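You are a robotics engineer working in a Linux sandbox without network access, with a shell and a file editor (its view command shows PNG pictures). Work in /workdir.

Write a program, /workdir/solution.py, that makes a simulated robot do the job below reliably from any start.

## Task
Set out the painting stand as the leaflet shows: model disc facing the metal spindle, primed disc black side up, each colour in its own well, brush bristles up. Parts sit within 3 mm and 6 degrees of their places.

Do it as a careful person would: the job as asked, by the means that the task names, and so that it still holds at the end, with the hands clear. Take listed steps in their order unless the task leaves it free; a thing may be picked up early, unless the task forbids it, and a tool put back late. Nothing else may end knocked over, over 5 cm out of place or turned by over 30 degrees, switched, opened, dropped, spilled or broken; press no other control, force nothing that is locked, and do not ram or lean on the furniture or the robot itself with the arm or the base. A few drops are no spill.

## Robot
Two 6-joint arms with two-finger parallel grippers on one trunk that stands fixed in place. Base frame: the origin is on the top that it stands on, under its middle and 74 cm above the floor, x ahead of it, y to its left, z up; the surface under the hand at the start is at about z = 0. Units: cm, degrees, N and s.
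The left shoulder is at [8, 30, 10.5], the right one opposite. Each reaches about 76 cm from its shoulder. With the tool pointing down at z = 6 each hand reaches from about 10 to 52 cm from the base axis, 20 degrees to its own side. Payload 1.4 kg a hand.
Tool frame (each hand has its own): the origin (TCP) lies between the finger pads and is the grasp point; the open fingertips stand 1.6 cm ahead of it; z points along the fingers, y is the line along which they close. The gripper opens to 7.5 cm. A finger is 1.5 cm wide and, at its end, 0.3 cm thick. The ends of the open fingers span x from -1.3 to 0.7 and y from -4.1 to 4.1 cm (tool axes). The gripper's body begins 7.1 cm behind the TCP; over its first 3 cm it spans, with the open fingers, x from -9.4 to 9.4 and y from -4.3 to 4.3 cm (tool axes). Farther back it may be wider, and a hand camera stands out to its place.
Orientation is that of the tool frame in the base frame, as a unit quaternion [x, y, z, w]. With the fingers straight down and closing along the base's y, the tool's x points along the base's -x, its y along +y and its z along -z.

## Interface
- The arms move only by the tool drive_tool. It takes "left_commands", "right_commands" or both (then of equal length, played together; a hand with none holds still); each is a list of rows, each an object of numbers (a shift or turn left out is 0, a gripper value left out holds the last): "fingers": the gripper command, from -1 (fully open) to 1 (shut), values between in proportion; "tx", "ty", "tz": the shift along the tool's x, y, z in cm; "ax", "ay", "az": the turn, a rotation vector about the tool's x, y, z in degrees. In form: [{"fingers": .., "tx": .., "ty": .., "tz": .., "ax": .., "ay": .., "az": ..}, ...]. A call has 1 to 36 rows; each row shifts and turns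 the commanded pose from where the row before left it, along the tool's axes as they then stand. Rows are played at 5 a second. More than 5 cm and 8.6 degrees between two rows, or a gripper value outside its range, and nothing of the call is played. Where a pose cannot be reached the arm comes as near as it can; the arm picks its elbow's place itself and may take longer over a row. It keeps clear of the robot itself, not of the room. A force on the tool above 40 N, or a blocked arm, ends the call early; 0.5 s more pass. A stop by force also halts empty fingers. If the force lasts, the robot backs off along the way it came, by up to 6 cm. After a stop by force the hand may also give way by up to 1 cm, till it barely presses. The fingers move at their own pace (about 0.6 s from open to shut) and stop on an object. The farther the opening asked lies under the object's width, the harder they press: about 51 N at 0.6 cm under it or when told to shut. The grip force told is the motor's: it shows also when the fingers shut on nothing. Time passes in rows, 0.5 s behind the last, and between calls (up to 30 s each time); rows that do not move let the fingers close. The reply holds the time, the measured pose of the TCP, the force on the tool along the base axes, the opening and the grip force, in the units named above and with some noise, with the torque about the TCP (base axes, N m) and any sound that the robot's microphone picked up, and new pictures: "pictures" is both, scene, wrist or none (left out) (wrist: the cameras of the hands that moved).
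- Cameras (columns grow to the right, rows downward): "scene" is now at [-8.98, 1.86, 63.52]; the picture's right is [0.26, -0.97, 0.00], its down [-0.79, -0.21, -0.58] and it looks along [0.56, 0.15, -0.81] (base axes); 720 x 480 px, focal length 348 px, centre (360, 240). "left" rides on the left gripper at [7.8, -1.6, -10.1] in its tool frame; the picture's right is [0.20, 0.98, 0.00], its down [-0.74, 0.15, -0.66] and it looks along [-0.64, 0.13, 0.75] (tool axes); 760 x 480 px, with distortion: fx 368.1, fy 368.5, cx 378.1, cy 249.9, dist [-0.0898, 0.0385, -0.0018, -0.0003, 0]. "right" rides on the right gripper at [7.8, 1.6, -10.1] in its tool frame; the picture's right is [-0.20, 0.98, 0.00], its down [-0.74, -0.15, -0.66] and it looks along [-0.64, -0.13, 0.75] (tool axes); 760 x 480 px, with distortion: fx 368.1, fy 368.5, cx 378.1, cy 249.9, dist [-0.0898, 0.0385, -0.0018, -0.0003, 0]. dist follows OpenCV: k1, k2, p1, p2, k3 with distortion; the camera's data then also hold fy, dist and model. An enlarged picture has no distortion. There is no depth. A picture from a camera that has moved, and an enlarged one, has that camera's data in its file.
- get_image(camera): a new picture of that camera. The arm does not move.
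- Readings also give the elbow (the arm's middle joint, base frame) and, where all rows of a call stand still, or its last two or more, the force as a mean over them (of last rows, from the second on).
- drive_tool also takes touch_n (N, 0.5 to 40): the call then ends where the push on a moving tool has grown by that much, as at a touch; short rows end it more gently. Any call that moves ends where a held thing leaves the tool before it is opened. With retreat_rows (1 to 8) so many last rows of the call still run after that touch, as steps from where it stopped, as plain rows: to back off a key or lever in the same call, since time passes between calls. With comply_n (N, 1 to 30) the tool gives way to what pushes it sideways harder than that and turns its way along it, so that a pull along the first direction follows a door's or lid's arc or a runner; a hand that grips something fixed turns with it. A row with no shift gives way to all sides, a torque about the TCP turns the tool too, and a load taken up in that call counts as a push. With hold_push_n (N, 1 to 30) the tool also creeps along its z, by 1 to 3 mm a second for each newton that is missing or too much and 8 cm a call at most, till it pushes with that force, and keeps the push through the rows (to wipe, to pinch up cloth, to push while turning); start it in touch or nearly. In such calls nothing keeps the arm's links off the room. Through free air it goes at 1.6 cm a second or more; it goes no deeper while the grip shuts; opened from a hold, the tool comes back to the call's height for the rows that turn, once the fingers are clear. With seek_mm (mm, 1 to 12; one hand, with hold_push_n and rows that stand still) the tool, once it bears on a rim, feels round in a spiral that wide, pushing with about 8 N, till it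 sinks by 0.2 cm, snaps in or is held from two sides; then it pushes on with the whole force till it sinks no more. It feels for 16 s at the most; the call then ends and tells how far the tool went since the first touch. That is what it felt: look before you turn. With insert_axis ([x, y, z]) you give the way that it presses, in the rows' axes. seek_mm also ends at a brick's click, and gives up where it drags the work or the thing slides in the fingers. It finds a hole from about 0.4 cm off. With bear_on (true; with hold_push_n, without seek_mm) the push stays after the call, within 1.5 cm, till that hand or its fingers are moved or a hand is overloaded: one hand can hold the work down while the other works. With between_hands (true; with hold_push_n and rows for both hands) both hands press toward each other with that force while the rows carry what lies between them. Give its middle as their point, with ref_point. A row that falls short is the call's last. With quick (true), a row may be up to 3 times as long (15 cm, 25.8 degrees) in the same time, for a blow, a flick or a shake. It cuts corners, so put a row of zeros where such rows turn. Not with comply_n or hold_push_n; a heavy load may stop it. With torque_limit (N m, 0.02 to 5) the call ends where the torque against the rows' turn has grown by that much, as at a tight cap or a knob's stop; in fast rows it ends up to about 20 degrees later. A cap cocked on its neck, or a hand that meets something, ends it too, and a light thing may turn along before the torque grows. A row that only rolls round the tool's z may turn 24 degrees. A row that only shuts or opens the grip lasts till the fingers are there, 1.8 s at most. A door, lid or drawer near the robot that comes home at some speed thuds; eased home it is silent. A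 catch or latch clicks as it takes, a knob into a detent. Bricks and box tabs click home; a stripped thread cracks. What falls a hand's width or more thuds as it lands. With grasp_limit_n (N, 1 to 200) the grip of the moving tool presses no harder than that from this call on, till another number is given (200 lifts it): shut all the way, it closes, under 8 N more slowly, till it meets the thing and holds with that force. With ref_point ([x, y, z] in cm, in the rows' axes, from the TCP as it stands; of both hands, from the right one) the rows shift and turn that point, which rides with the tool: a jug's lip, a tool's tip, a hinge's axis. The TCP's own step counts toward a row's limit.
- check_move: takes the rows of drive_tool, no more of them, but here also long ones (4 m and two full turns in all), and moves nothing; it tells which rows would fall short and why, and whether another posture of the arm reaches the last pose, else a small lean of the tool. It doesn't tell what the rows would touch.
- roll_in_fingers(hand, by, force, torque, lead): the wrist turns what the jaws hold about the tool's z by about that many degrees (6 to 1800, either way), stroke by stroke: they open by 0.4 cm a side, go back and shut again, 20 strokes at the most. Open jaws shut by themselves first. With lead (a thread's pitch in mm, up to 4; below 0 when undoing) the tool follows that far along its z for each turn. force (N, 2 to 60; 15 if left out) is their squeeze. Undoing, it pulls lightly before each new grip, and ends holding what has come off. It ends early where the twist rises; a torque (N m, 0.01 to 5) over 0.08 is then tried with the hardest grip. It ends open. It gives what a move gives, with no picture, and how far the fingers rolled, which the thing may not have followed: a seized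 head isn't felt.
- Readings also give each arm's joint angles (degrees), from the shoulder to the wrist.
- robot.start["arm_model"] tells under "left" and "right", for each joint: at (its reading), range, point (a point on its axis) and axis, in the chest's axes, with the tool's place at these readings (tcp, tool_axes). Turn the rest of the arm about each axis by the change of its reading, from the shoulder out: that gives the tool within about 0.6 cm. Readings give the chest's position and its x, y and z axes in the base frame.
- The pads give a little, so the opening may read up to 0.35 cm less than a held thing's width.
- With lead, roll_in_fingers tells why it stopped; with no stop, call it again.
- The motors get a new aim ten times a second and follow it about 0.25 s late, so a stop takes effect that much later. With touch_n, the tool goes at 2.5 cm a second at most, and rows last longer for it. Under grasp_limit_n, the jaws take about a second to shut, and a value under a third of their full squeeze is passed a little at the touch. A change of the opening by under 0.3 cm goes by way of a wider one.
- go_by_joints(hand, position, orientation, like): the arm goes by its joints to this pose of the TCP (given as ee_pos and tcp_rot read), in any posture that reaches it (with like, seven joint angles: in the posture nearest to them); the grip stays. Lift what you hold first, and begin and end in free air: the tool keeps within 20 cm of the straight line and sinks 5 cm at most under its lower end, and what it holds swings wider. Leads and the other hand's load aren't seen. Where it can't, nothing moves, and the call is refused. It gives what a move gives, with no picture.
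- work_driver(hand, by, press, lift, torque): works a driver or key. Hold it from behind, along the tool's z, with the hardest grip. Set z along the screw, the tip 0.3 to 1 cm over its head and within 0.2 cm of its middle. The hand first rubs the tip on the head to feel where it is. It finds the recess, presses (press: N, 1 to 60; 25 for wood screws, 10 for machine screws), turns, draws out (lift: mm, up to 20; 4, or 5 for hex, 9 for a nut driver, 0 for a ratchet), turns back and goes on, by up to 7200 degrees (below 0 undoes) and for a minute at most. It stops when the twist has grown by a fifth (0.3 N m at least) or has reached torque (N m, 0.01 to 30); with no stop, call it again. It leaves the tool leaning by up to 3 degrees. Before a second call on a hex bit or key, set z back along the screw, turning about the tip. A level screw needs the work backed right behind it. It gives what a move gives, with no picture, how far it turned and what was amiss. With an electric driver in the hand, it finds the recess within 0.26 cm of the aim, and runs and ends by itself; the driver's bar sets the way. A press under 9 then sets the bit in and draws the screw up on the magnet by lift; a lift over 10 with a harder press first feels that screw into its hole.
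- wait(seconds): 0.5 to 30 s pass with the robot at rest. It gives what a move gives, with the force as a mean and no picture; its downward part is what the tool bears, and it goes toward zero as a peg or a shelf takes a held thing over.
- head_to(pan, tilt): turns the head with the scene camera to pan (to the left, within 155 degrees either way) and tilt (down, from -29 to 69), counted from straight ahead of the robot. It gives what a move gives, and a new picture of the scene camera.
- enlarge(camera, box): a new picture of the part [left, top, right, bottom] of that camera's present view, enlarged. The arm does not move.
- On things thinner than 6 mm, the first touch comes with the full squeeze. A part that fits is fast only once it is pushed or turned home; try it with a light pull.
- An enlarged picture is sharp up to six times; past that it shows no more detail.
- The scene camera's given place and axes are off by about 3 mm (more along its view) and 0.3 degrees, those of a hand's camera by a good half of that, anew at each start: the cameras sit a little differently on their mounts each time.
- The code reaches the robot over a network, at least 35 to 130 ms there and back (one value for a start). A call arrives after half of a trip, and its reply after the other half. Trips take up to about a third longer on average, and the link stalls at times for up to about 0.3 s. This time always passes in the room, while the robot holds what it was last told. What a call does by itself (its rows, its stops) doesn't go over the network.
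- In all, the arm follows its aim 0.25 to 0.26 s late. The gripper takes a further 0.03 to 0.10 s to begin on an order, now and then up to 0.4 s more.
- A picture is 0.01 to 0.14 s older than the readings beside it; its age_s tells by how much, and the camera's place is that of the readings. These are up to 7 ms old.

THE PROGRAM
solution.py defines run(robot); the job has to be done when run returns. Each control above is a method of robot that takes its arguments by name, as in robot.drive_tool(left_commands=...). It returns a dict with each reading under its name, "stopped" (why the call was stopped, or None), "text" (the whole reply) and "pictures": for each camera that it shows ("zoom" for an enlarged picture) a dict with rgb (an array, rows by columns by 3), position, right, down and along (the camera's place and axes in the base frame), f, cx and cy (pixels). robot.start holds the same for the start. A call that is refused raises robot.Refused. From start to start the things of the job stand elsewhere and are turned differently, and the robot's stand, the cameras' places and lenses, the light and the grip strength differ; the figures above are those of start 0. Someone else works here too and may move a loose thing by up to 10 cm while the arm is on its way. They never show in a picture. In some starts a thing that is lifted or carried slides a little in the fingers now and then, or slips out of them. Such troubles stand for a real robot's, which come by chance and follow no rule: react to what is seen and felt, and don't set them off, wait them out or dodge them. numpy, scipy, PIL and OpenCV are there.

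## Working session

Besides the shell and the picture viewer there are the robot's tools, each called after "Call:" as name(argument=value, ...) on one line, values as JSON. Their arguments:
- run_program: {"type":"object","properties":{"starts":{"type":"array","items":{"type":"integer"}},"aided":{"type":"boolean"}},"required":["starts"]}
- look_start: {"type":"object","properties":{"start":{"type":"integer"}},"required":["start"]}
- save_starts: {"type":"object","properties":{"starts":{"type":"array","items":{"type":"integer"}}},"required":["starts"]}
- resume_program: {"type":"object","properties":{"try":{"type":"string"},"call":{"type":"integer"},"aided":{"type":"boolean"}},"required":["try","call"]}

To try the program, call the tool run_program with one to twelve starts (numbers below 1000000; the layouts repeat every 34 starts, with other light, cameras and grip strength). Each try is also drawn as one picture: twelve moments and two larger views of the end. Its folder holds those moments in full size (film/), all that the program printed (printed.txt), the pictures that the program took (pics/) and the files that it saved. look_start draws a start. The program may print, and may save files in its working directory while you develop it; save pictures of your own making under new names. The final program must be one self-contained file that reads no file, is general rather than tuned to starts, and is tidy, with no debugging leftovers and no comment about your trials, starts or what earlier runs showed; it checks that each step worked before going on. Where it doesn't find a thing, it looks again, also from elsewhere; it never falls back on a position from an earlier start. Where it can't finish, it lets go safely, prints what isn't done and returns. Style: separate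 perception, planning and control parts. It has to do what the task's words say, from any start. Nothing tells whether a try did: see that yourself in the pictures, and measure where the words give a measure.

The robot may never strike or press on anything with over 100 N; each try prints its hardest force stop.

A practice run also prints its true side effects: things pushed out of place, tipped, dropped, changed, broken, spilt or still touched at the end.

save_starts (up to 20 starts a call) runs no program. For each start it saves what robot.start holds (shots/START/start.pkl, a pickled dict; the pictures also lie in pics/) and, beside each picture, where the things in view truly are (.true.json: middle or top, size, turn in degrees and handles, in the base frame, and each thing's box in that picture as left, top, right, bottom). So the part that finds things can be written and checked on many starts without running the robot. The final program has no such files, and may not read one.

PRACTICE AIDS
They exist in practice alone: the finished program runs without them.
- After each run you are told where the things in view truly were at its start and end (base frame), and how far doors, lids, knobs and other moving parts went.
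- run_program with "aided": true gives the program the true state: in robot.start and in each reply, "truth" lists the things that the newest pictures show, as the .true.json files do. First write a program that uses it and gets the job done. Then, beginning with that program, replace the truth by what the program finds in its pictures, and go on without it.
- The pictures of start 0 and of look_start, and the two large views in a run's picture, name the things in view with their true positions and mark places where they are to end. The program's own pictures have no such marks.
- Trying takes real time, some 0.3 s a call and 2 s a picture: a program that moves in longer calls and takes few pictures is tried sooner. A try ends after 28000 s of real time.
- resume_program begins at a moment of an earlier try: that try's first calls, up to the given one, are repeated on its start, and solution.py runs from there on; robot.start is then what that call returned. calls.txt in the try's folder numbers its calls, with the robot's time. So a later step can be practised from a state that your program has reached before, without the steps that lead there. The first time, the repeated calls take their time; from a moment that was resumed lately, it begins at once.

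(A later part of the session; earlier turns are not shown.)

```bash
cd /workdir && cat src/g_control.py src/h_job.py tail.py
```

```text
# ======================================================================================
# Control
# ======================================================================================

ROW_KEYS = ('tx', 'ty', 'tz', 'ax', 'ay', 'az')
ROWS_PER_CALL = 36
MOST_LEAD = 1.0 * DEG


class Setback(Exception):
    """A step did not work out. The job looks again and goes on from what it finds."""


class Arm:
    """One arm: its readings, what it holds, and its moves. Tool poses are true ones, in the world's axes."""

    def __init__(self, robot, hand):
        self.robot, self.hand = robot, hand
        self.joints = self.width = self.part = self.hold = None
        self.read(robot.start)
        self.command = tool_pose(hand, self.joints)
        self.calibration = Calibration(hand, inv(self.command) @ camera_pose(robot.start['pictures'][hand]))
        # The lead makes up for the joints' friction, the drift for what the calibration misses nearby.
        self.lead, self.drift = np.zeros(6), SAME

    def read(self, reply):
        pose = shift(*reply[f'{self.hand}_ee_pos'])
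        pose[:3, :3] = Rotation.from_quat(reply[f'{self.hand}_tcp_rot']).as_matrix()
        self.joints, self.width = joints_for(self.hand, pose), reply[f'{self.hand}_width']

    @property
    def tool(self):
        return self.drift @ self.calibration.links(self.joints)[3]

    def body(self):
        return Balls.join([arm_body(self.calibration.links(self.joints)), hand_body(self.hand, self.width).at(self.tool)])

    def load(self):
        """The solids of the part in the fingers."""
        return [solid.at(self.tool @ inv(self.hold)) for solid in SHAPES[self.part].solids] if self.part else []

    def joints_for(self, tool):
        return self.calibration.joints_for(inv(self.drift) @ tool)

    def send(self, rows):
        reply = self.robot.drive_tool(**{f'{self.hand}_commands': rows})
        self.read(reply)
        distance, angle = apart(self.command, tool_pose(self.hand, self.joints))
        if reply['stopped'] or distance > 2 or angle > 6 * DEG:
            self.command, self.lead = tool_pose(self.hand, self.joints), np.zeros(6)
            raise Setback(reply['stopped'] or f'the {self.hand} arm fell short')

    def play(self, postures, rest=0):
        poses = tool_pose(self.hand, np.vstack([postures] + [postures[-1]] * rest))
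        for chunk in np.array_split(poses, np.ceil(len(poses) / ROWS_PER_CALL)):
            steps = between(np.array([self.command, *chunk[:-1]]), chunk) / np.repeat([1, DEG], 3)
            self.command = chunk[-1]
            self.send([dict(zip(ROW_KEYS, step)) for step in steps.tolist()])

    def follow(self, path):
        """Goes through the postures of a path, starting and ending gently."""
        self.lead, self.drift = np.zeros(6), SAME
        fine = np.vstack([np.linspace(a, b, 300) for a, b in zip([self.joints, *path], path)])
        poses = tool_pose(self.hand, fine)
        distances, angles = apart(poses[:-1], poses[1:])
        swings = np.abs(np.diff(fine, axis=0)).max(1)
        progress = np.r_[0, np.cumsum(np.max([distances / 3.5, angles / (7 * DEG), swings / (8 * DEG)], 0))]
        paces = np.r_[0.3, 0.6, np.ones(int(progress[-1])), 0.5, 0.2]
        marks = np.cumsum(paces) / paces.sum() * progress[-1]
        self.play(np.transpose([np.interp(marks, progress, joint) for joint in fine.T]), rest=1)

    def glide(self, tool, pace=1.0):
        """Moves the tool along a straight line, by at most the pace in each row."""
        step = between(self.tool, tool)
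        count = int(max(norm(step[:3]), norm(step[3:]) / (3 * DEG)) / pace) + 1
        postures = self.joints_for(self.tool @ twist(np.linspace(step / count, step, count)))
        self.play(np.clip(postures + self.lead, JOINT_LOW - 1.4 * DEG, JOINT_HIGH + 1.4 * DEG))

    def settle(self, tool, tolerance, pace=1.0):
        """Glides there, and leads the joints until the tool is within the tolerance."""
        for _ in range(5):
            self.glide(tool, pace)
            distance, angle = apart(self.tool, tool)
            if distance + 4 * angle < tolerance:
                return
            self.lead = np.clip(self.lead + self.joints_for(tool) - self.joints, -MOST_LEAD, MOST_LEAD)

    def fingers_to(self, opening):
        self.send([{'fingers': 1 - 2 * opening / FULL_OPENING}] * 2)
# ======================================================================================
# The job
# ======================================================================================

RAISED = np.array([0, -10, 90, 70, 0, 0]) * DEG
PARKED = np.array([0, -35, 105, 20, 0, 0]) * DEG
# Other ways to look for a missing thing: the left arm's posture (the right one's mirrors it) and the head's pan.
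OTHER_LOOKS = [((-35, 0, 75, 40, 0, 0), 0), ((0, 0, 75, 60, 0, 0), -25), ((0, -35, 105, 20, 0, 0), 25)]
MIRROR = {'left': np.ones(6), 'right': np.array([-1, 1, 1, 1, -1, -1])}
FIXED = spread(0.005, 0.01)
SLIDE = spread((0.4, 0.03, 0.4), (0.6, 5, 0.6))
PLACE_TOLERANCE, ANGLE_TOLERANCE = 0.3, 6 * DEG
CALIBRATION_VIEWS, TRIES_PER_PART = 7, 10


def squared_up(hold, shape):
    """The hold once the pads have pushed the part to lie flat between them."""
    part = inv(hold)
    axis = part[:3, Z]
    flat = np.sign(axis[Y]) * SAME[Y, :3] if shape is DISC else unit(axis * (1, 0, 1))
    part = twist(np.r_[0, 0, 0, np.cross(axis, flat)]) @ part
    part[Y, 3] = 0
    return inv(part)


class Job:
    def __init__(self, robot):
        self.robot, self.world = robot, World()
        self.arms = {hand: Arm(robot, hand) for hand in SIDES}
        self.surveyor = Surveyor(robot, self.world, self.arms.values())
        self.calibrated, self.failed_grips = set(), []

    # ---- Moving about

    def space(self, arm, opening=None):
        other = self.arms[OTHER_HAND[arm.hand]]
        load = SHAPES[arm.part].balls.at(inv(arm.hold)) if arm.part else None
        return Space(arm, self.world.room, self.world.solids() + [other.body()] + other.load(), opening or arm.width, load)

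    def travel(self, arm, joints, margin=TRAVEL_MARGIN):
        if np.abs(joints - arm.joints).max() > 1.5 * DEG:
            path = self.space(arm).path(arm.joints, joints, margin)
            if path is None:
                raise Setback(f'the {arm.hand} arm has no free path')
            arm.follow(path[1:])

    def park(self):
        for arm in sorted(self.arms.values(), key=lambda arm: arm.part is not None):
            self.travel(arm, PARKED)

    # ---- Looking

    def look_around(self, wanted):
        """Surveys the table; while a wanted thing is missing, also with the arms and the head elsewhere."""
        self.park()
        missing = self.surveyor.survey()
        pan, tilt = self.robot.start['head pan, tilt']
        for posture, aside in OTHER_LOOKS:
            if set(missing) & set(wanted):
                for arm in self.arms.values() if self.world.room else ():
                    joints = np.array(posture) * DEG * MIRROR[arm.hand]
                    if self.space(arm).slack(joints[None])[0] > 3:
                        self.travel(arm, joints, 3)
                if aside:
                    self.robot.head_to(pan=pan + aside, tilt=tilt)
                missing = self.surveyor.survey(missing)
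                if aside:
                    self.robot.head_to(pan=pan, tilt=tilt)
                    self.surveyor.take_overview()
        self.park()
        return missing

    def hand_view(self, arm):
        picture = self.robot.get_image(camera=arm.hand)['pictures'][arm.hand]
        arm.drift = SAME
        return View(picture, *arm.calibration.camera(arm.joints), [each.body() for each in self.arms.values()])

    def take_bearings(self, arm, view):
        """Finds the hand's true pose from its view of the stand. Tells whether the stand shows where it should."""
        stand, solids = self.world.poses['stand'], self.world.solids(['stand']) + arm.load()
        sighting = locate(view, STAND, [stand], FIXED, solids)
        if sighting.quality < 0.65 or sighting.shown < 0.1:
            return False
        unbiased = view.from_pose(sighting.camera, spread(2, 5))
        alone = refine(unbiased, STAND, stand, FIXED, inv(sighting.camera) @ stand, solids)
        arm.calibration.learn(arm.joints, alone.camera, alone.camera_cov)
        arm.drift = sighting.camera @ inv(arm.calibration.camera(arm.joints)[0])
        return True

    def calibrate(self, arm):
        postures = lookouts(self.space(arm), self.world.poses['stand'], 3.5)
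        while len(arm.calibration.sightings) < CALIBRATION_VIEWS:
            if not len(postures):
                raise Setback(f'the {arm.hand} hand does not see the stand')
            best = most_telling(arm.calibration, postures)
            self.travel(arm, postures[best], 3)
            postures = np.delete(postures, best, 0)
            if not self.take_bearings(arm, self.hand_view(arm)):
                self.look_around(['stand'])
        self.travel(arm, PARKED, 2)

    def measure_hold(self, arm, hand_view):
        """Finds how the part sits in the fingers, with the hand's camera and then with the head's."""
        name, tool, solids = arm.part, arm.tool, self.world.solids()
        pose, cov, seen = tool @ inv(arm.hold), spread_at(SLIDE, inv(arm.hold)), False
        hand_view = hand_view.from_pose(tool @ arm.calibration.mount, spread(0.07, 0.15))
        head_view = self.surveyor.close_up(name, pose)
        head_view = head_view.from_pose(head_view.pose, spread_at(spread(0.08, 0.2), inv(tool) @ head_view.pose))
        for view in (hand_view, head_view):
            sighting = locate(view, SHAPES[name], [pose], cov, solids)
            if sighting.quality > 0.65 and sighting.shown > 0.2:
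                pose, cov, seen = sighting.pose, sighting.cov + spread(0.02, 0.1), True
                arm.drift = view.pose @ inv(sighting.camera) @ arm.drift
        if not seen:
            raise Setback(f'the {name} does not show in the fingers')
        arm.hold = inv(pose) @ tool

    def in_place(self, name):
        if name not in self.world.poses or 'stand' not in self.world.poses:
            return False
        offset = inv(self.world.goal(name)) @ self.world.poses[name]
        return norm(offset[:3, 3]) < 2 * PLACE_TOLERANCE and offset[Z, Z] > np.cos(ANGLE_TOLERANCE)

    # ---- Handling

    def grip(self, arm, name, pose, hold):
        """Goes to the part, finds it anew from close by, and shuts the fingers on it."""
        handling, backed = HANDLING[name], shift(z=-HANDLING[name].back_off)
        arm.fingers_to(handling.opening)
        self.travel(arm, arm.calibration.joints_for(pose @ hold @ backed))
        view = self.hand_view(arm)
        sighting = locate(view, SHAPES[name], [pose], spread(0.2, (2, 2, 0)), self.world.solids([name]))
        if not believable(sighting, name):
            raise Setback(f'the {name} is not where it was')
        pose, arm.drift = sighting.pose, sighting.camera @ inv(view.pose)
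        arm.glide(pose @ hold @ backed @ shift(z=1))
        arm.settle(pose @ hold, 0.15)
        arm.fingers_to(0)
        if not -0.4 < arm.width - handling.width < 0.3:
            self.failed_grips.append(arm.tool)
            self.let_go(arm, handling)
            raise Setback(f'the fingers missed the {name}')
        arm.part, arm.hold = name, squared_up(inv(pose) @ arm.tool, SHAPES[name])
        self.world.poses.pop(name, None)

    @staticmethod
    def let_go(arm, handling):
        arm.part = None
        arm.fingers_to(handling.opening)
        arm.glide(arm.tool @ shift(z=-handling.back_off))

    def pick_up(self, name):
        stop = Router(self.world, self.arms, name).first_stop(self.failed_grips)
        if stop.cost == np.inf:
            raise Setback(f'no hand can bring the {name} to its place')
        arm = self.arms[stop.hand]
        self.grip(arm, name, stop.pose, stop.hold)
        arm.glide(shift(z=HANDLING[name].lift) @ arm.tool)

    def hand_over(self, giver, stop):
        name, taker = giver.part, self.arms[OTHER_HAND[giver.hand]]
        self.travel(giver, giver.calibration.joints_for(stop.pose @ stop.hold))
        self.measure_hold(giver, self.hand_view(giver))
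        if not np.all(np.less(apart(inv(giver.hold), inv(stop.hold)), (0.3, 3 * DEG))):
            return
        self.grip(taker, name, giver.tool @ inv(giver.hold), stop.partner)
        self.let_go(giver, HANDLING[name])
        self.travel(giver, PARKED)

    def put_down(self, arm, stop):
        name, handling = arm.part, HANDLING[arm.part]
        at_goal = apart(stop.pose, self.world.goal(name))[0] < 1
        depth = handling.depth * at_goal
        self.travel(arm, arm.calibration.joints_for(shift(z=handling.lift) @ stop.pose @ stop.hold))
        view = self.hand_view(arm)
        if not self.take_bearings(arm, view) and at_goal:
            self.surveyor.take_overview()
            if not self.surveyor.looks_unmoved('stand'):
                raise Setback('the stand is not where it was')
        self.measure_hold(arm, view)
        if not np.all(np.less(apart(inv(arm.hold), inv(stop.hold)), (0.3, 3 * DEG))):
            return
        seat = stop.pose @ arm.hold
        arm.settle(shift(z=depth + 0.9) @ seat, 0.15)
        arm.settle(shift(z=depth + 0.3) @ seat, 0.06, 0.4)
        for height in [*np.arange(depth - 0.5, 0.2, -0.7), -0.05]:
            arm.glide(shift(z=height) @ seat, 0.3)
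            if arm.tool[Z, 3] - seat[Z, 3] > height + 0.35:
                arm.glide(shift(z=handling.lift) @ seat)
                raise Setback(f'the {name} met something on its way down')
        self.world.poses[name] = arm.tool @ inv(arm.hold)
        self.let_go(arm, handling)

    def holder_of(self, name):
        for arm in self.arms.values():
            if arm.part and arm.width < HANDLING[arm.part].width - 0.5:
                arm.part = None
        return next((arm for arm in self.arms.values() if arm.part == name), None)

    def move(self, name):
        """Takes the part up and carries it until it is put down, at its place or on the way there."""
        if not self.holder_of(name):
            self.pick_up(name)
        for _ in range(TRIES_PER_PART):
            arm = self.holder_of(name)
            if not arm:
                return
            stop = Router(self.world, self.arms, name).next_stop(arm.hand, arm.hold)
            if stop.cost == np.inf:
                raise Setback(f'the {name} cannot be brought on as it is held')
            (self.put_down if stop.partner is None else self.hand_over)(arm, stop)

    # ---- The whole

    def prepare(self):
        for arm in self.arms.values():
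            kept = arm.joints * (1, 0, 0, 0, 0, 1)
            arm.follow([RAISED + kept, PARKED + kept, PARKED])
        if {'stand', 'leaflet'} & set(self.look_around(['stand', 'leaflet', 'holder'])):
            raise Setback('the stand or its leaflet is nowhere to be seen')
        self.world.fence_in()
        self.look_around(SHAPES)
        for arm in self.arms.values():
            self.calibrate(arm)

    def set_out(self):
        tries = dict.fromkeys(PARTS, 0)
        while True:
            missing = self.look_around(SHAPES)
            name = next((name for name in PARTS if not self.in_place(name) and name not in missing
                         and tries[name] < TRIES_PER_PART), None)
            if name is None or 'stand' in missing:
                return
            tries[name] += 1
            try:
                self.move(name)
            except Setback as setback:
                print(f'Trying again: {setback}')


def run(robot):
    job = Job(robot)
    try:
        job.prepare()
        job.set_out()
    except Setback as setback:
        print(f'Stopped: {setback}')
    undone = [name for name in PARTS if not job.in_place(name)]
    print('Not in place: ' + ', '.join(undone) if undone else 'The stand is set out.')
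import time as _t, pickle as _pk, traceback as _tb
np.set_printoptions(precision=2,suppress=True,linewidth=200)
TRIES_PER_PART=3
_S=dict(n=0,t=0,depth=0,k=0,truth={},t0=_t.time()); _F=open('log.txt','w')
def _log(*a): print(f"{_S['n']:3d} {_S['t']:5.0f}"+' '*_S['depth'],*a,file=_F,flush=True)
def _tw(a,b): return between(a,b)/np.repeat([1,DEG],3)
class _Robot:
    def __init__(s,r): s.r=r; s.start=r.start; s.Refused=r.Refused
    def __getattr__(s,m):
        def f(**k):
            r=getattr(s.r,m)(**k); _S['n']+=1; _S['t']=r.get('t',_S['t']); _S['last']=r
            if r.get('stopped') or 'out of reach' in r.get('text','') or 'sound' in r.get('text',''): _log('REPLY',[l for l in r['text'].split('\n') if not l.startswith(('left_','right_','chest','head','truth','t:'))])
            for t in r.get('truth') or []:
                o=_S['truth'].get(t['name']); c=np.r_[t['centre'],t['tilt']/20]
                if o is not None and norm(o-c)>.15: _log('   truth',t['name'],t['centre'],t['yaw'],t['tilt'])
                if o is None or norm(o-c)>.15: _S['truth'][t['name']]=c
            return r
        return f
def _wrap(cls,name,before=None,after=None):
    o=getattr(cls,name)
    def f(*a,**k):
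        if before: _log(name,*before(*a,**k))
        _S['depth']+=1
        try: r=o(*a,**k)
        except Setback as e:
            if not hasattr(e,'told'): e.told=1; _log('SETBACK',e)
            raise
        finally: _S['depth']-=1
        if after: _log(name,'->',*after(r,*a,**k))
        return r
    setattr(cls,name,f)
def _stop(r,*a,**k): return [f'{r.cost:.1f}',r.hand,'' if r.pose is None else r.pose[:3,3],'handover'*(r.partner is not None)]
_wrap(Job,'move',lambda s,n:[n,f"======== real {_t.time()-_S['t0']:.0f}"]); _wrap(Job,'calibrate',lambda s,a:[a.hand],lambda r,s,a:[a.calibration.values/a.calibration.PRIOR])
_wrap(Job,'grip',lambda s,a,*b:[a.hand],lambda r,s,a,*b:['width',a.width]); _wrap(Job,'put_down',lambda s,a,*b:[a.hand]); _wrap(Job,'hand_over',lambda s,a,*b:[a.hand])
_wrap(Job,'measure_hold',lambda s,a,*b:[_S.update(h=a.hold) or '',a.width],lambda r,s,a,*b:['slid',_tw(SAME,inv(a.hold)@_S['h']),'drift',_tw(inv(a.drift)@a.tool,a.tool)])
_wrap(Router,'first_stop',None,_stop); _wrap(Surveyor,'survey',None,lambda r,s,*a:['missing',r])
_wrap(Surveyor,'find',None,lambda r,s,n,*a:[n]+([s.world.poses[n][:3,3],s.world.poses[n][:3,2]]+(['off',(inv(s.world.goal(n))@s.world.poses[n])[:3,3]] if n in PARTS and apart(s.world.goal(n),s.world.poses[n])[0]<3 else []) if n in s.world.poses else [None]))
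_wrap(Arm,'follow',None,lambda r,a,p:[a.hand,len(p),np.degrees(a.joints).round(),'lag',(tool_pose(a.hand,a.joints)-a.command)[:3,3],a.width])
_wrap(Arm,'glide',None,lambda r,a,t,*b:[t[:3,3],'err',(a.tool-t)[:3,3],f'{apart(a.tool,t)[1]/DEG:.1f}','F',_S['last'][a.hand+'_force'],a.width])
_oloc=locate
def locate(view,shape,seeds,cov,solids=()):
    r=_oloc(view,shape,seeds,cov,solids); n=[k for k,v in SHAPES.items() if v is shape][0]; n={'white':'jar',MODEL_DISC:'disc'}.get(n,n); _S['k']+=1
    _log(f"loc{_S['k']} {n} {'hand' if view.distortion is not None else 'head'} q {r.quality:.2f} sh {r.shown:.2f} obj %.2f %.1f cam %.2f %.1f"%tuple(np.r_[apart(seeds[0],r.pose),apart(view.pose,r.camera)]/[1,DEG,1,DEG]))
    im=view.rgb[:,:,::-1].copy(); rel=inv(r.camera)@r.pose; p,w,_=view.visible_edges(shape,rel,solids)
    if len(p):
        u,t=view.outline(rel,p,w); off,ok=view.nearest_edges(u,t,3)
        for a,o in zip(u,ok&(abs(off)<1.4)): cv2.circle(im,tuple((a*4).round().astype(int).tolist()),5,(0,255,0) if o else (0,0,255),-1,cv2.LINE_AA,2)
    _pk.dump((_S['k'],_S['n'],cv2.imencode('.jpg',im,[1,80])[1],dict(pose=view.pose,cov=view.cov,cover=[vars(b) for b in view.cover],seeds=np.array(seeds),prior=cov,solids=[vars(b) for b in solids],shape=n)),_L); _L.flush()
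    return r
_L=open('locs.pkl','wb'); _orun=run
def run(robot):
    try: _orun(_Robot(robot))
    except Exception: _log(_tb.format_exc()); raise
    _log('END real',round(_t.time()-_S['t0']),'cpu',round(_t.process_time()))
```

```bash
cd /workdir && cat src/a_geometry.py src/b_robot.py src/c_things.py
```

```text
"""Sets out the painting stand as its leaflet shows.

Parts of this file: geometry, the robot's model, the things' models, perception, planning,
control and the job itself. Lengths are in cm and angles in radians. A pose is a 4 x 4 matrix,
and most functions also take stacks of them. A twist is a small shift and turn in a pose's own
axes; every covariance is that of such a twist.
"""
from collections import namedtuple
from copy import copy
from functools import cached_property

import cv2
import numpy as np
from scipy.linalg import block_diag
from scipy.sparse.csgraph import dijkstra
from scipy.spatial.transform import Rotation

# ======================================================================================
# Geometry
# ======================================================================================

DEG = np.pi / 180
X, Y, Z = 0, 1, 2
UP = np.array([0.0, 0.0, 1.0])
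SAME = np.eye(4)


def shift(x=0.0, y=0.0, z=0.0):
    offset = np.stack(np.broadcast_arrays(x, y, z), -1)
    pose = np.tile(SAME, offset.shape[:-1] + (1, 1))
    pose[..., :3, 3] = offset
    return pose


def turn(axis, angle):
    i, j = (axis + 1) % 3, (axis + 2) % 3
    pose = np.tile(SAME, np.shape(angle) + (1, 1))
    pose[..., i, i] = pose[..., j, j] = np.cos(angle)
    pose[..., j, i] = np.sin(angle)
    pose[..., i, j] = -pose[..., j, i]
    return pose


def twist(vector):
    pose = shift(vector[..., 0], vector[..., 1], vector[..., 2])
    turns = Rotation.from_rotvec(vector[..., 3:].reshape(-1, 3)).as_matrix()
    pose[..., :3, :3] = turns.reshape(vector.shape[:-1] + (3, 3))
    return pose


def inv(pose):
    result = pose.copy()
    result[..., :3, :3] = np.swapaxes(pose[..., :3, :3], -1, -2)
    result[..., :3, 3:] = -result[..., :3, :3] @ pose[..., :3, 3:]
    return result


def between(start, end):
    """The twist that takes one pose to the other."""
    step = inv(start) @ end
    turns = Rotation.from_matrix(step[..., :3, :3].reshape(-1, 3, 3)).as_rotvec()
    return np.concatenate([step[..., :3, 3], turns.reshape(step.shape[:-2] + (3,))], -1)


def apart(start, end):
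    """Distance and angle between two poses."""
    step = between(start, end)
    return norm(step[..., :3]), norm(step[..., 3:])


def carry(pose, points):
    return points @ np.swapaxes(pose[..., :3, :3], -1, -2) + pose[..., None, :3, 3]


def norm(vectors):
    return np.sqrt(np.einsum('...i,...i', vectors, vectors))


def unit(vectors):
    return vectors / np.maximum(norm(vectors), 1e-9)[..., None]


def along(origin, axis):
    """A pose whose z is the axis and whose y is level."""
    z = unit(np.asarray(axis, float))
    y = unit(np.cross(UP, z) + [0, 1e-7, 0])
    pose = shift(*origin)
    pose[:3, :3] = np.c_[np.cross(y, z), y, z]
    return pose


def spread(cm, degrees):
    """A covariance from standard deviations: one for all three axes, or one for each."""
    return np.diag(np.r_[np.ones(3) * cm, np.ones(3) * degrees * DEG] ** 2)


def spread_at(cov, offset):
    """The covariance of a pose that rides at an offset on a pose with the given covariance."""
    back = inv(offset)
    adjoint = block_diag(back[:3, :3], back[:3, :3])
    adjoint[:3, 3:] = np.cross(back[:3, 3], back[:3, :3].T).T
    return adjoint @ cov @ adjoint.T


class Solid:
    """A box, or a cylinder about z, given by its middle's pose and its half sizes."""

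    def __init__(self, pose, half, is_round=False):
        self.pose, self.half, self.is_round = pose, np.array(half, float), is_round

    def at(self, pose):
        return Solid(pose @ self.pose, self.half, self.is_round)

    def local(self, points):
        return (points - self.pose[:3, 3]) @ self.pose[:3, :3]

    def distance(self, points):
        p = np.abs(self.local(points))
        if self.is_round:
            gaps = [np.hypot(p[..., 0], p[..., 1]) - self.half[0], p[..., 2] - self.half[2]]
        else:
            gaps = [p[..., i] - self.half[i] for i in range(3)]
        outside = np.sqrt(sum(np.maximum(gap, 0) ** 2 for gap in gaps))
        return outside + np.minimum(np.maximum.reduce(gaps), 0)

    def hides(self, eye, points, margin):
        start, half = self.local(eye), self.half + margin
        way = self.local(points) - start + 1e-9
        middle, reach = -start / way, np.abs(half / way)
        if self.is_round:
            square = (way[:, :2] ** 2).sum(1)
            nearest = -(way[:, :2] @ start[:2]) / square
            room = nearest ** 2 - (start[:2] @ start[:2] - half[0] ** 2) / square
            middle[:, :2] = nearest[:, None]
            reach[:, :2] = np.sqrt(np.maximum(room, 0))[:, None]
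        return np.maximum((middle - reach).max(1), 0) < np.minimum((middle + reach).min(1), 1)


class Balls:
    """A body made of spheres."""

    def __init__(self, centres, radii):
        self.centres = np.asarray(centres, float)
        self.radii = np.ones(self.centres.shape[-2]) * radii

    @staticmethod
    def row(start, end, radius, count):
        return Balls(np.linspace(start, end, count), radius)

    @staticmethod
    def join(bodies):
        return Balls(np.concatenate([body.centres for body in bodies], -2),
                     np.concatenate([body.radii for body in bodies]))

    def at(self, pose):
        return Balls(carry(pose, self.centres), self.radii)

    def distance(self, points):
        squares = ((points ** 2).sum(-1)[..., None] + (self.centres ** 2).sum(-1)[..., None, :]
                   - 2 * points @ np.swapaxes(self.centres, -1, -2))
        return (np.sqrt(np.maximum(squares, 0)) - self.radii).min(-1)

    def gap(self, body):
        return (body.distance(self.centres) - self.radii).min(-1)

    def hides(self, eye, points, margin):
        centres, length = self.centres - eye, norm(points - eye)[:, None]
        ahead = unit(points - eye) @ centres.T
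        nearest = np.clip(ahead, 3.0, length)
        squares = (centres ** 2).sum(1) - 2 * nearest * ahead + nearest ** 2
        return (squares < (self.radii + margin) ** 2).any(1)


def block(x, y, bottom, top, half_x, half_y=None):
    """An upright box, or without half_y an upright cylinder."""
    half = (half_x, half_y or half_x, (top - bottom) / 2)
    return Solid(shift(x, y, (top + bottom) / 2), half, half_y is None)
# ======================================================================================
# The robot's model
# ======================================================================================

SIDES = {'left': 1, 'right': -1}
UPPER_ARM, FOREARM, FOREARM_BEND, WRIST = 26.4, 25.224, 13.76 * DEG, 7.41
SHOULDER_AHEAD = 2.0
WRIST_TO_TOOL = shift(4.4, 0, 16.62)
FULL_OPENING = 7.5
JOINT_LOW = np.array([-142, -70, 20, -85, -85, -115]) * DEG
JOINT_HIGH = np.array([142, 112, 168, 86.5, 85, 115]) * DEG

# Cuts through a finger: tool z, its ends along tool x, and its thickness.
FINGER_CUTS = [(1.38, -0.6, 0.5, 0.42), (0.75, -1.2, 0.5, 0.58), (0.0, -2.0, 0.5, 0.78),
               (-0.8, -2.8, 0.55, 1.0), (-1.7, -3.7, 0.6, 1.3), (-2.8, -4.9, 0.7, 1.8),
               (-4.2, -6.4, 0.8, 2.3), (-6.0, -9.6, 1.0, 2.8)]
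HAND_BODY = Balls.join(
    [Balls.row((-8.6, y, -7.9), (0.0, y, -7.9), 1.25, 5) for y in (-3.1, 0, 3.1)]
    + [Balls.row((-4.4, 0, -10.8), (-4.4, 0, -17.2), 3.3, 4), Balls([(-8, 0, -9.8)], 2.2)])
WRIST_BODY = Balls([(0, 0, 0), (-3.5, 0, 3), (-5, 0, WRIST), (-7.6, 0, WRIST)], [4.2, 3.4, 4, 4])
FOREARM_BODY = Balls.join([Balls([(0, 0, 0)], 5.8), Balls.row((-6, -2.3, 3.5), (-6, 2.3, 3.5), 3.3, 2),
                           Balls.row((-4.5, 0, 5), (-0.8, 0, 22), 3.7, 6)])
UPPER_BODY = Balls.join([Balls.row((0, -1.3, 0), (0, 1.3, 0), 3.9, 2),
                         Balls.row((0, 0, 4.4), (0, 0, 22), [4.0, 3.4, 3.4, 3.9, 4.6], 5)])
ROBOT_FIXED = ([block(0, 0, 0, 9, 5.4), Solid(along((-8.5, 0, 35), (-0.29, 0, 1)), (3, 3, 32), True)]
               + [block(6, y, 0, 1.0, 3.6, 10.1) for y in (30, -30)]
               + [block(6, y, 0, 9, 3.7) for y in (30, -30)])


def arm_base(hand):
    return shift(6, 30 * SIDES[hand], 10.5)


def links(hand, joints):
    """Poses of the upper arm, the forearm, the wrist and the tool."""
    q = np.moveaxis(joints, -1, 0)
    upper = arm_base(hand) @ turn(Z, q[0]) @ shift(SHOULDER_AHEAD) @ turn(Y, q[1])
    fore = upper @ shift(z=UPPER_ARM) @ turn(Y, q[2] - FOREARM_BEND)
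    wrist = fore @ shift(z=FOREARM) @ turn(Y, q[3] + FOREARM_BEND)
    return upper, fore, wrist, wrist @ shift(z=WRIST) @ turn(X, q[4]) @ turn(Z, q[5]) @ WRIST_TO_TOOL


def tool_pose(hand, joints):
    return links(hand, joints)[3]


def joints_for(hand, tool):
    """Inverse kinematics. Beyond the arm's reach the elbow comes out straight, so past its limit."""
    wrist = inv(arm_base(hand)) @ tool @ inv(WRIST_TO_TOOL)
    x, y, z = np.moveaxis(wrist[..., :3, 3], -1, 0)
    swing = np.arctan2(y, x)
    axes = turn(Z, -swing) @ wrist
    pitch = np.arctan2(axes[..., 0, 2], axes[..., 2, 2]) % (2 * np.pi)
    ahead, high = np.hypot(x, y) - SHOULDER_AHEAD - WRIST * np.sin(pitch), z - WRIST * np.cos(pitch)
    cosine = (ahead ** 2 + high ** 2 - UPPER_ARM ** 2 - FOREARM ** 2) / (2 * UPPER_ARM * FOREARM)
    bend = np.arccos(np.clip(cosine, -1, 1))
    shoulder = np.arctan2(ahead, high) - np.arctan2(FOREARM * np.sin(bend), UPPER_ARM + FOREARM * np.cos(bend))
    elbow = bend + FOREARM_BEND
    return np.stack([swing, shoulder, elbow, pitch - shoulder - elbow,
                     -np.arcsin(np.clip(axes[..., 1, 2], -1, 1)),
                     np.arctan2(axes[..., 1, 0], axes[..., 1, 1])], -1)


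def joint_room(joints):
    """How far each joint is from the nearer end of its range."""
    return np.minimum(joints - JOINT_LOW, JOINT_HIGH - joints)


def steerable(joints):
    """Whether the tool's pose fixes the posture: the wrist is well out from the first axis and not bent back."""
    shoulder, elbow, pitch = np.moveaxis(np.cumsum(joints[..., 1:4], -1), -1, 0)
    out = SHOULDER_AHEAD + UPPER_ARM * np.sin(shoulder) + FOREARM * np.sin(elbow - FOREARM_BEND) + WRIST * np.sin(pitch)
    return (out > 9) & (pitch > 20 * DEG) & (pitch < 260 * DEG)


def palm_body(hand):
    camera = (8.4, -1.7 * SIDES[hand], -11.0)
    return Balls.join([HAND_BODY, Balls([camera], 1.85), Balls.row((0, 0, -12), (6, camera[1], -11.4), 0.8, 4)])


def hand_body(hand, opening):
    """Gripper, camera and fingers in the tool's axes."""
    bodies = [palm_body(hand)]
    for z, low, high, thick in FINGER_CUTS:
        r = thick / 2
        for y in (opening / 2 + r, -opening / 2 - r):
            bodies.append(Balls.row((low + r, y, z), (high - r, y, z), r, 3 if z > 0 else 4))
    return Balls.join(bodies)


def arm_body(frames):
    return Balls.join([body.at(frame) for body, frame in zip((UPPER_BODY, FOREARM_BODY, WRIST_BODY), frames)])


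class Calibration:
    """Where an arm truly is for its readings, learnt from where its camera finds itself.

    The unknowns are the joints' offsets, their sag under the arm's weight, the pose of the
    arm's base and the seat of the camera."""

    PRIOR = np.r_[np.full(6, 2 * DEG), np.array([0.01, 0.4, 0.4, 0.3, 0.3, 0.1]) * DEG,
                  np.full(3, 0.7), np.full(3, 0.6 * DEG), np.full(3, 0.15), np.full(3, 0.2 * DEG)]
    PLAY = spread(0.07, 0.13)

    def __init__(self, hand, mount):
        self.hand, self.given_mount = hand, mount
        self.values, self.cov = np.zeros(len(self.PRIOR)), np.diag(self.PRIOR ** 2)
        self.sightings = []

    def bend(self, joints, values):
        upper, fore, wrist, tool = links(self.hand, joints)
        fall = np.cross(tool[..., :3, 2], -UP)
        loads = [np.zeros(joints.shape[:-1]), -(upper[..., 2, 0] + fore[..., 2, 0]) / 2, -fore[..., 2, 0],
                 (fall * wrist[..., :3, 1]).sum(-1), (fall * wrist[..., :3, 0]).sum(-1), -tool[..., 2, 1]]
        return values[..., :6] + values[..., 6:12] * np.stack(loads, -1)

    def base_error(self, values):
        return arm_base(self.hand) @ twist(values[..., 12:18]) @ inv(arm_base(self.hand))

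    def links(self, joints, values=None):
        values = self.values if values is None else values
        base = self.base_error(values)
        return [base @ frame for frame in links(self.hand, joints + self.bend(joints, values))]

    def joints_for(self, tool):
        joints = joints_for(self.hand, inv(self.base_error(self.values)) @ tool)
        return joints - self.bend(joints, self.values)

    @property
    def mount(self):
        return self.given_mount @ twist(self.values[18:])

    def camera_slopes(self, joints):
        """The camera's poses for a stack of postures, and their slopes along the unknowns."""
        trials = self.values + np.vstack([0 * self.PRIOR, 1e-5 * np.eye(len(self.PRIOR))])
        poses = self.links(joints[:, None], trials)[3] @ self.given_mount @ twist(trials[:, 18:])
        return poses[:, 0], np.swapaxes(between(poses[:, :1], poses[:, 1:]), 1, 2) / 1e-5

    def camera(self, joints):
        """The camera's pose and its covariance."""
        (pose,), (slopes,) = self.camera_slopes(joints[None])
        return pose, slopes @ self.cov @ slopes.T + spread_at(self.PLAY, self.given_mount)

    def learn(self, joints, camera, cov):
        self.sightings.append((joints, camera, np.linalg.inv(cov + spread_at(self.PLAY, self.given_mount))))
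        joints, cameras, weights = (np.array(column) for column in zip(*self.sightings))
        for step in range(4):
            poses, slopes = self.camera_slopes(joints)
            errors = between(poses, cameras)
            misfit = np.einsum('ni,nij,nj->n', errors, weights, errors) * (step > 0)
            pull = np.swapaxes(slopes, 1, 2) @ weights / (1 + misfit / 20)[:, None, None]
            self.cov = np.linalg.inv((pull @ slopes).sum(0) + np.diag(self.PRIOR ** -2))
            self.values = self.values + self.cov @ (np.einsum('nij,nj->i', pull, errors) - self.values / self.PRIOR ** 2)
# ======================================================================================
# The things' models
# ======================================================================================
# An edge source is a function of the eye's place that gives points on visible edges, and the
# edges' directions there.


def lathe(profile, step, centre=(0, 0), creases=(), bare=()):
    """Outline of a body of revolution. The profile lists (radius, z) with the body on its left;
    rings named in creases show wherever they face the eye, and those in bare never do."""
    profile, centre = np.array(profile, float), np.r_[centre, 0]
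    slopes = unit(np.diff(profile, axis=0))
    normals = np.c_[slopes[:, 1], -slopes[:, 0]]

    def edges(eye):
        eye = eye - centre
        far, bearing = max(np.hypot(eye[0], eye[1]), 1e-6), np.arctan2(eye[1], eye[0])
        found = [np.zeros((0, 6))]
        for i, (radius, z) in enumerate(profile[:-1]):
            if i > 0 and i not in bare:
                points, ways = ring(radius, z, step)
                sight = np.c_[points[:, :2] @ eye[:2] / radius - radius, eye[2] - points[:, 2]]
                before, after = sight @ normals[i - 1] > 0, sight @ normals[i] > 0
                found.append(np.c_[points, ways][before | after if i in creases else before != after])
            count = int(norm(profile[i + 1] - profile[i]) / step)
            cosine = (radius - normals[i, 1] * (eye[2] - z) / (normals[i, 0] + 1e-9)) / far
            if count and normals[i, 0] > 0 and abs(cosine) < 1:
                line = np.linspace(profile[i], profile[i + 1], 2 * count + 1)[1::2]
                for angle in (bearing - np.arccos(cosine), bearing + np.arccos(cosine)):
                    plane = np.array([[np.cos(angle), np.sin(angle), 0], UP])
                    found.append(np.c_[line @ plane, np.tile(slopes[i] @ plane, (count, 1))])
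        found = np.concatenate(found)
        return found[:, :3] + centre, found[:, 3:]
    return edges


def ring(radius, z, step):
    angles = np.linspace(0, 2 * np.pi, max(12, int(2 * np.pi * radius / step)), endpoint=False)
    c, s = np.cos(angles), np.sin(angles)
    return np.c_[radius * c, radius * s, np.full(len(c), z)], np.c_[-s, c, 0 * c]


def line(start, end, step, facing=None):
    start, end = np.array(start, float), np.array(end, float)
    points = np.linspace(start, end, 2 * max(2, int(norm(end - start) / step)) + 1)[1::2]
    ways = np.tile(unit(end - start), (len(points), 1))

    def edges(eye):
        count = len(points) if facing is None or unit(eye - start) @ facing > 0.1 else 0
        return points[:count], ways[:count]
    return edges


def slab(x, y, bottom, top, half_x, half_y, corner, step):
    """The straight edges of a block with rounded corners."""
    sources = []
    for out, half_out, half_on in (((1, 0, 0), half_x, half_y), ((0, 1, 0), half_y, half_x)):
        for out in (np.array(out), -np.array(out)):
            on = np.cross(UP, out) * (half_on - corner)
            for z, facing in ((top, None), (bottom, out)):
                middle = np.array([x, y, z]) + out * half_out
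                sources.append(line(middle - on, middle + on, step, facing))
    return sources


def well(x, y, radius, rim, floor):
    """A round pit: its rim and what shows of its floor's edge."""
    points, ways = ring(radius, 0, 0.42)

    def edges(eye):
        sight = eye - (points + (x, y, floor))
        shows = norm((points + sight * (rim - floor) / sight[:, 2:])[:, :2]) < radius - 0.3
        return (np.vstack([points + (x, y, rim), points[shows] + (x, y, floor)]), np.vstack([ways, ways[shows]]))
    return edges


class Shape:
    """A kind of thing: its edges, the solids that fill it, and spheres for when it is carried."""

    def __init__(self, sources, solids, balls=None, own_cover=()):
        self.sources, self.solids, self.balls, self.own_cover = sources, solids, balls, own_cover

    def edges(self, eye):
        points, ways = (np.concatenate(column) for column in zip(*(source(eye) for source in self.sources)))
        shows = np.ones(len(points), bool)
        for solid in self.own_cover:
            shows &= ~solid.hides(eye, points, 0.15) | (solid.distance(points) < 0.2)
        return points[shows], ways[shows]


# The stand: origin under its middle, x toward the wells, y toward the slot.
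STAND_TOP, WELL_FLOOR, PLATE_TOP, PIN_TOP = 2.6, 1.2, 8.32, 9.7
SPINDLE, SLOT, BRUSH_HOLE = (-7.8, -2.8), (-8.4, 7.4), (0.4, 4.5)
WELLS = {'white': (5.8, 6.4), 'blue': (12.4, 6.4), 'green': (5.8, 0.0), 'violet': (12.4, 0.0),
         'red': (5.8, -6.4), 'yellow': (12.4, -6.4)}
SPINDLE_SOLIDS = [block(*SPINDLE, 2.6, 4.0, 2.25), block(*SPINDLE, 4.0, 7.6, 1.1),
                  block(*SPINDLE, 7.6, PLATE_TOP, 2.7), block(*SPINDLE, PLATE_TOP, PIN_TOP, 0.7)]
STAND = Shape(
    slab(0, 0, 0, STAND_TOP, 16, 9.8, 1.5, 0.6)
    + [well(x, y, 2.09, 2.49, WELL_FLOOR) for x, y in WELLS.values()] + [well(*BRUSH_HOLE, 0.48, 2.51, 0)]
    + [line((SLOT[0] - 4.2, y, 2.55), (SLOT[0] + 4.2, y, 2.55), 0.5) for y in (SLOT[1] - 0.16, SLOT[1] + 0.16)]
    + [line((x, SLOT[1] - 0.08, 2.55), (x, SLOT[1] + 0.08, 2.55), 1) for x in (SLOT[0] - 4.48, SLOT[0] + 4.48)]
    + [lathe([(0, 7.62), (2.7, 7.62), (2.7, PLATE_TOP), (0, PLATE_TOP)], 0.4, SPINDLE, creases=[2], bare=[1])],
    [block(0, 0, 0, STAND_TOP, 16, 9.8)] + SPINDLE_SOLIDS, own_cover=SPINDLE_SOLIDS)

# The board with the brush's block, the discs' holder, and the leaflet (origin at its lower edge).
BOARD_TOP, BLOCK = 0.9, (-3.6, 7.8)
BLOCK_SOLID = block(*BLOCK, BOARD_TOP, 3.5, 2, 2)
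BOARD = Shape(slab(0, 0, 0, BOARD_TOP, 10.5, 10.5, 1, 0.8) + slab(*BLOCK, BOARD_TOP, 3.5, 2, 2, 0.6, 0.4),
              [block(0, 0, 0, BOARD_TOP, 10.5, 10.5), BLOCK_SOLID], own_cover=[BLOCK_SOLID])
HOLDER_SLOTS = (-3.5, 3.5)
HOLDER = Shape(slab(0, 0, 0, 3.2, 6.5, 7, 0.8, 0.5), [block(0, 0, 0, 3.2, 6.5, 7)],
               own_cover=[Solid(shift(0, y, 7) @ turn(X, 90 * DEG), (6, 6, 0.4), True) for y in HOLDER_SLOTS])
SHEET = turn(X, 62 * DEG)
LEAFLET = Shape(
    [line(*carry(SHEET, np.array([(*a, 0), (*b, 0)])), 1.2)
     for x0, y0, x1, y1 in ((-21, 0.1, 21, 30.3), (4.5, 1.3, 15.7, 8.2), (-20.1, 9.7, 20.1, 18.5))
     for a, b in (((x0, y0), (x1, y0)), ((x0, y1), (x1, y1)), ((x0, y0), (x0, y1)), ((x1, y0), (x1, y1)))],
    [Solid(SHEET @ shift(0, 15, -0.3), (21, 15, 0.4)), block(0, 13, 0, 12, 19, 6.5), block(0, 9.6, 0, 1, 21, 9.6)])
TOP_VIEW_PANEL = SHEET @ shift(10.1, 4.75)

# The parts: origin in the middle, z toward a jar's lid, a disc's painted face or the bristles.
JAR_RADIUS, JAR_HALF = 2.0, 2.3
JAR = Shape(
    [lathe([(0, -2.3), (1.78, -2.3), (1.975, -1.93), (1.975, 1.1), (1.99, 2.05), (1.925, 2.31), (0, 2.31)],
           0.22, creases=[1, 3, 5], bare=[4])],
    [block(0, 0, -JAR_HALF, JAR_HALF, JAR_RADIUS)],
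    Balls(np.vstack([ring(1.3, z, 1)[0][::2] for z in (-1.6, 0, 1.6)]), 0.8))
DISC_RADIUS = 6.0
DISC = Shape([lathe([(0, -0.03), (5.975, -0.03), (5.975, 0.03), (0, 0.03)], 0.25)],
             [block(0, 0, -0.07, 0.07, DISC_RADIUS)],
             Balls(np.vstack([ring(5.7, 0, 1.3)[0], ring(3, 0, 2)[0]]), 0.3))
BRUSH_HALF = 8.75
BRUSH = Shape(
    [lathe([(0, -8.75), (0.3, -8.75), (0.42, -8.45), (0.425, 2.3), (0.37, 3.85), (0.38, 5.2)], 0.2, creases=[4])]
    + [line((x, 0, 6.3), (x, 0, 8.7), 0.3) for x in (-0.54, 0.54)] + [line((-0.4, 0, 8.75), (0.4, 0, 8.75), 0.2)],
    [block(0, 0, -BRUSH_HALF, BRUSH_HALF, 0.45)], Balls.row((0, 0, -8.3), (0, 0, 8.3), 0.5, 18))

# The parts in the leaflet's order, each with its shape and its place on the stand.
MODEL_DISC, PRIMED_DISC = 'model disc', 'primed disc'
PARTS = {MODEL_DISC: (DISC, shift(*SLOT, 6.7) @ turn(X, 90 * DEG)),
         PRIMED_DISC: (DISC, shift(*SPINDLE, PLATE_TOP + 0.06)),
         **{colour: (JAR, shift(x, y, WELL_FLOOR + JAR_HALF)) for colour, (x, y) in WELLS.items()},
         'brush': (BRUSH, shift(*BRUSH_HOLE, 0.4 + BRUSH_HALF))}
FLOORS = ('stand', 'board', 'holder')
SHAPES = {'stand': STAND, 'board': BOARD, 'leaflet': LEAFLET, 'holder': HOLDER,
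          **{name: shape for name, (shape, _) in PARTS.items()}}


class World:
    """The poses of the things that have been found and are not in a hand."""

    def __init__(self):
        self.poses, self.room = {}, None

    def fence_in(self):
        """Walls may stand anywhere beyond the things of the job, so the arms keep to a box round those."""
        places = np.array([pose[:3, 3] for pose in self.poses.values()])
        behind_leaflet = carry(self.poses['leaflet'], np.array([(-21, 19.3, 0), (21, 19.3, 0)]))
        low = np.array([-35, min(-42, places[:, Y].min() - 26), 0])
        high = np.array([max(*behind_leaflet[:, X], *places[:, X] + 7), max(42, places[:, Y].max() + 26), 75])
        self.room = Solid(shift(*(low + high) / 2), (high - low) / 2)

    def solids(self, without=()):
        return ROBOT_FIXED + [solid.at(pose) for name, pose in self.poses.items() if name not in without
                              for solid in SHAPES[name].solids]

    def goal(self, name):
        return self.poses['stand'] @ PARTS[name][1]

    def floor_at(self, point):
        """The height of what a part would rest on there."""
        slabs = [SHAPES[name].solids[0].at(self.poses[name]) for name in FLOORS if name in self.poses]
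        return max([2 * one.half[Z] for one in slabs if one.distance(np.r_[point[:2], 0.5]) < 0], default=0.0)
```

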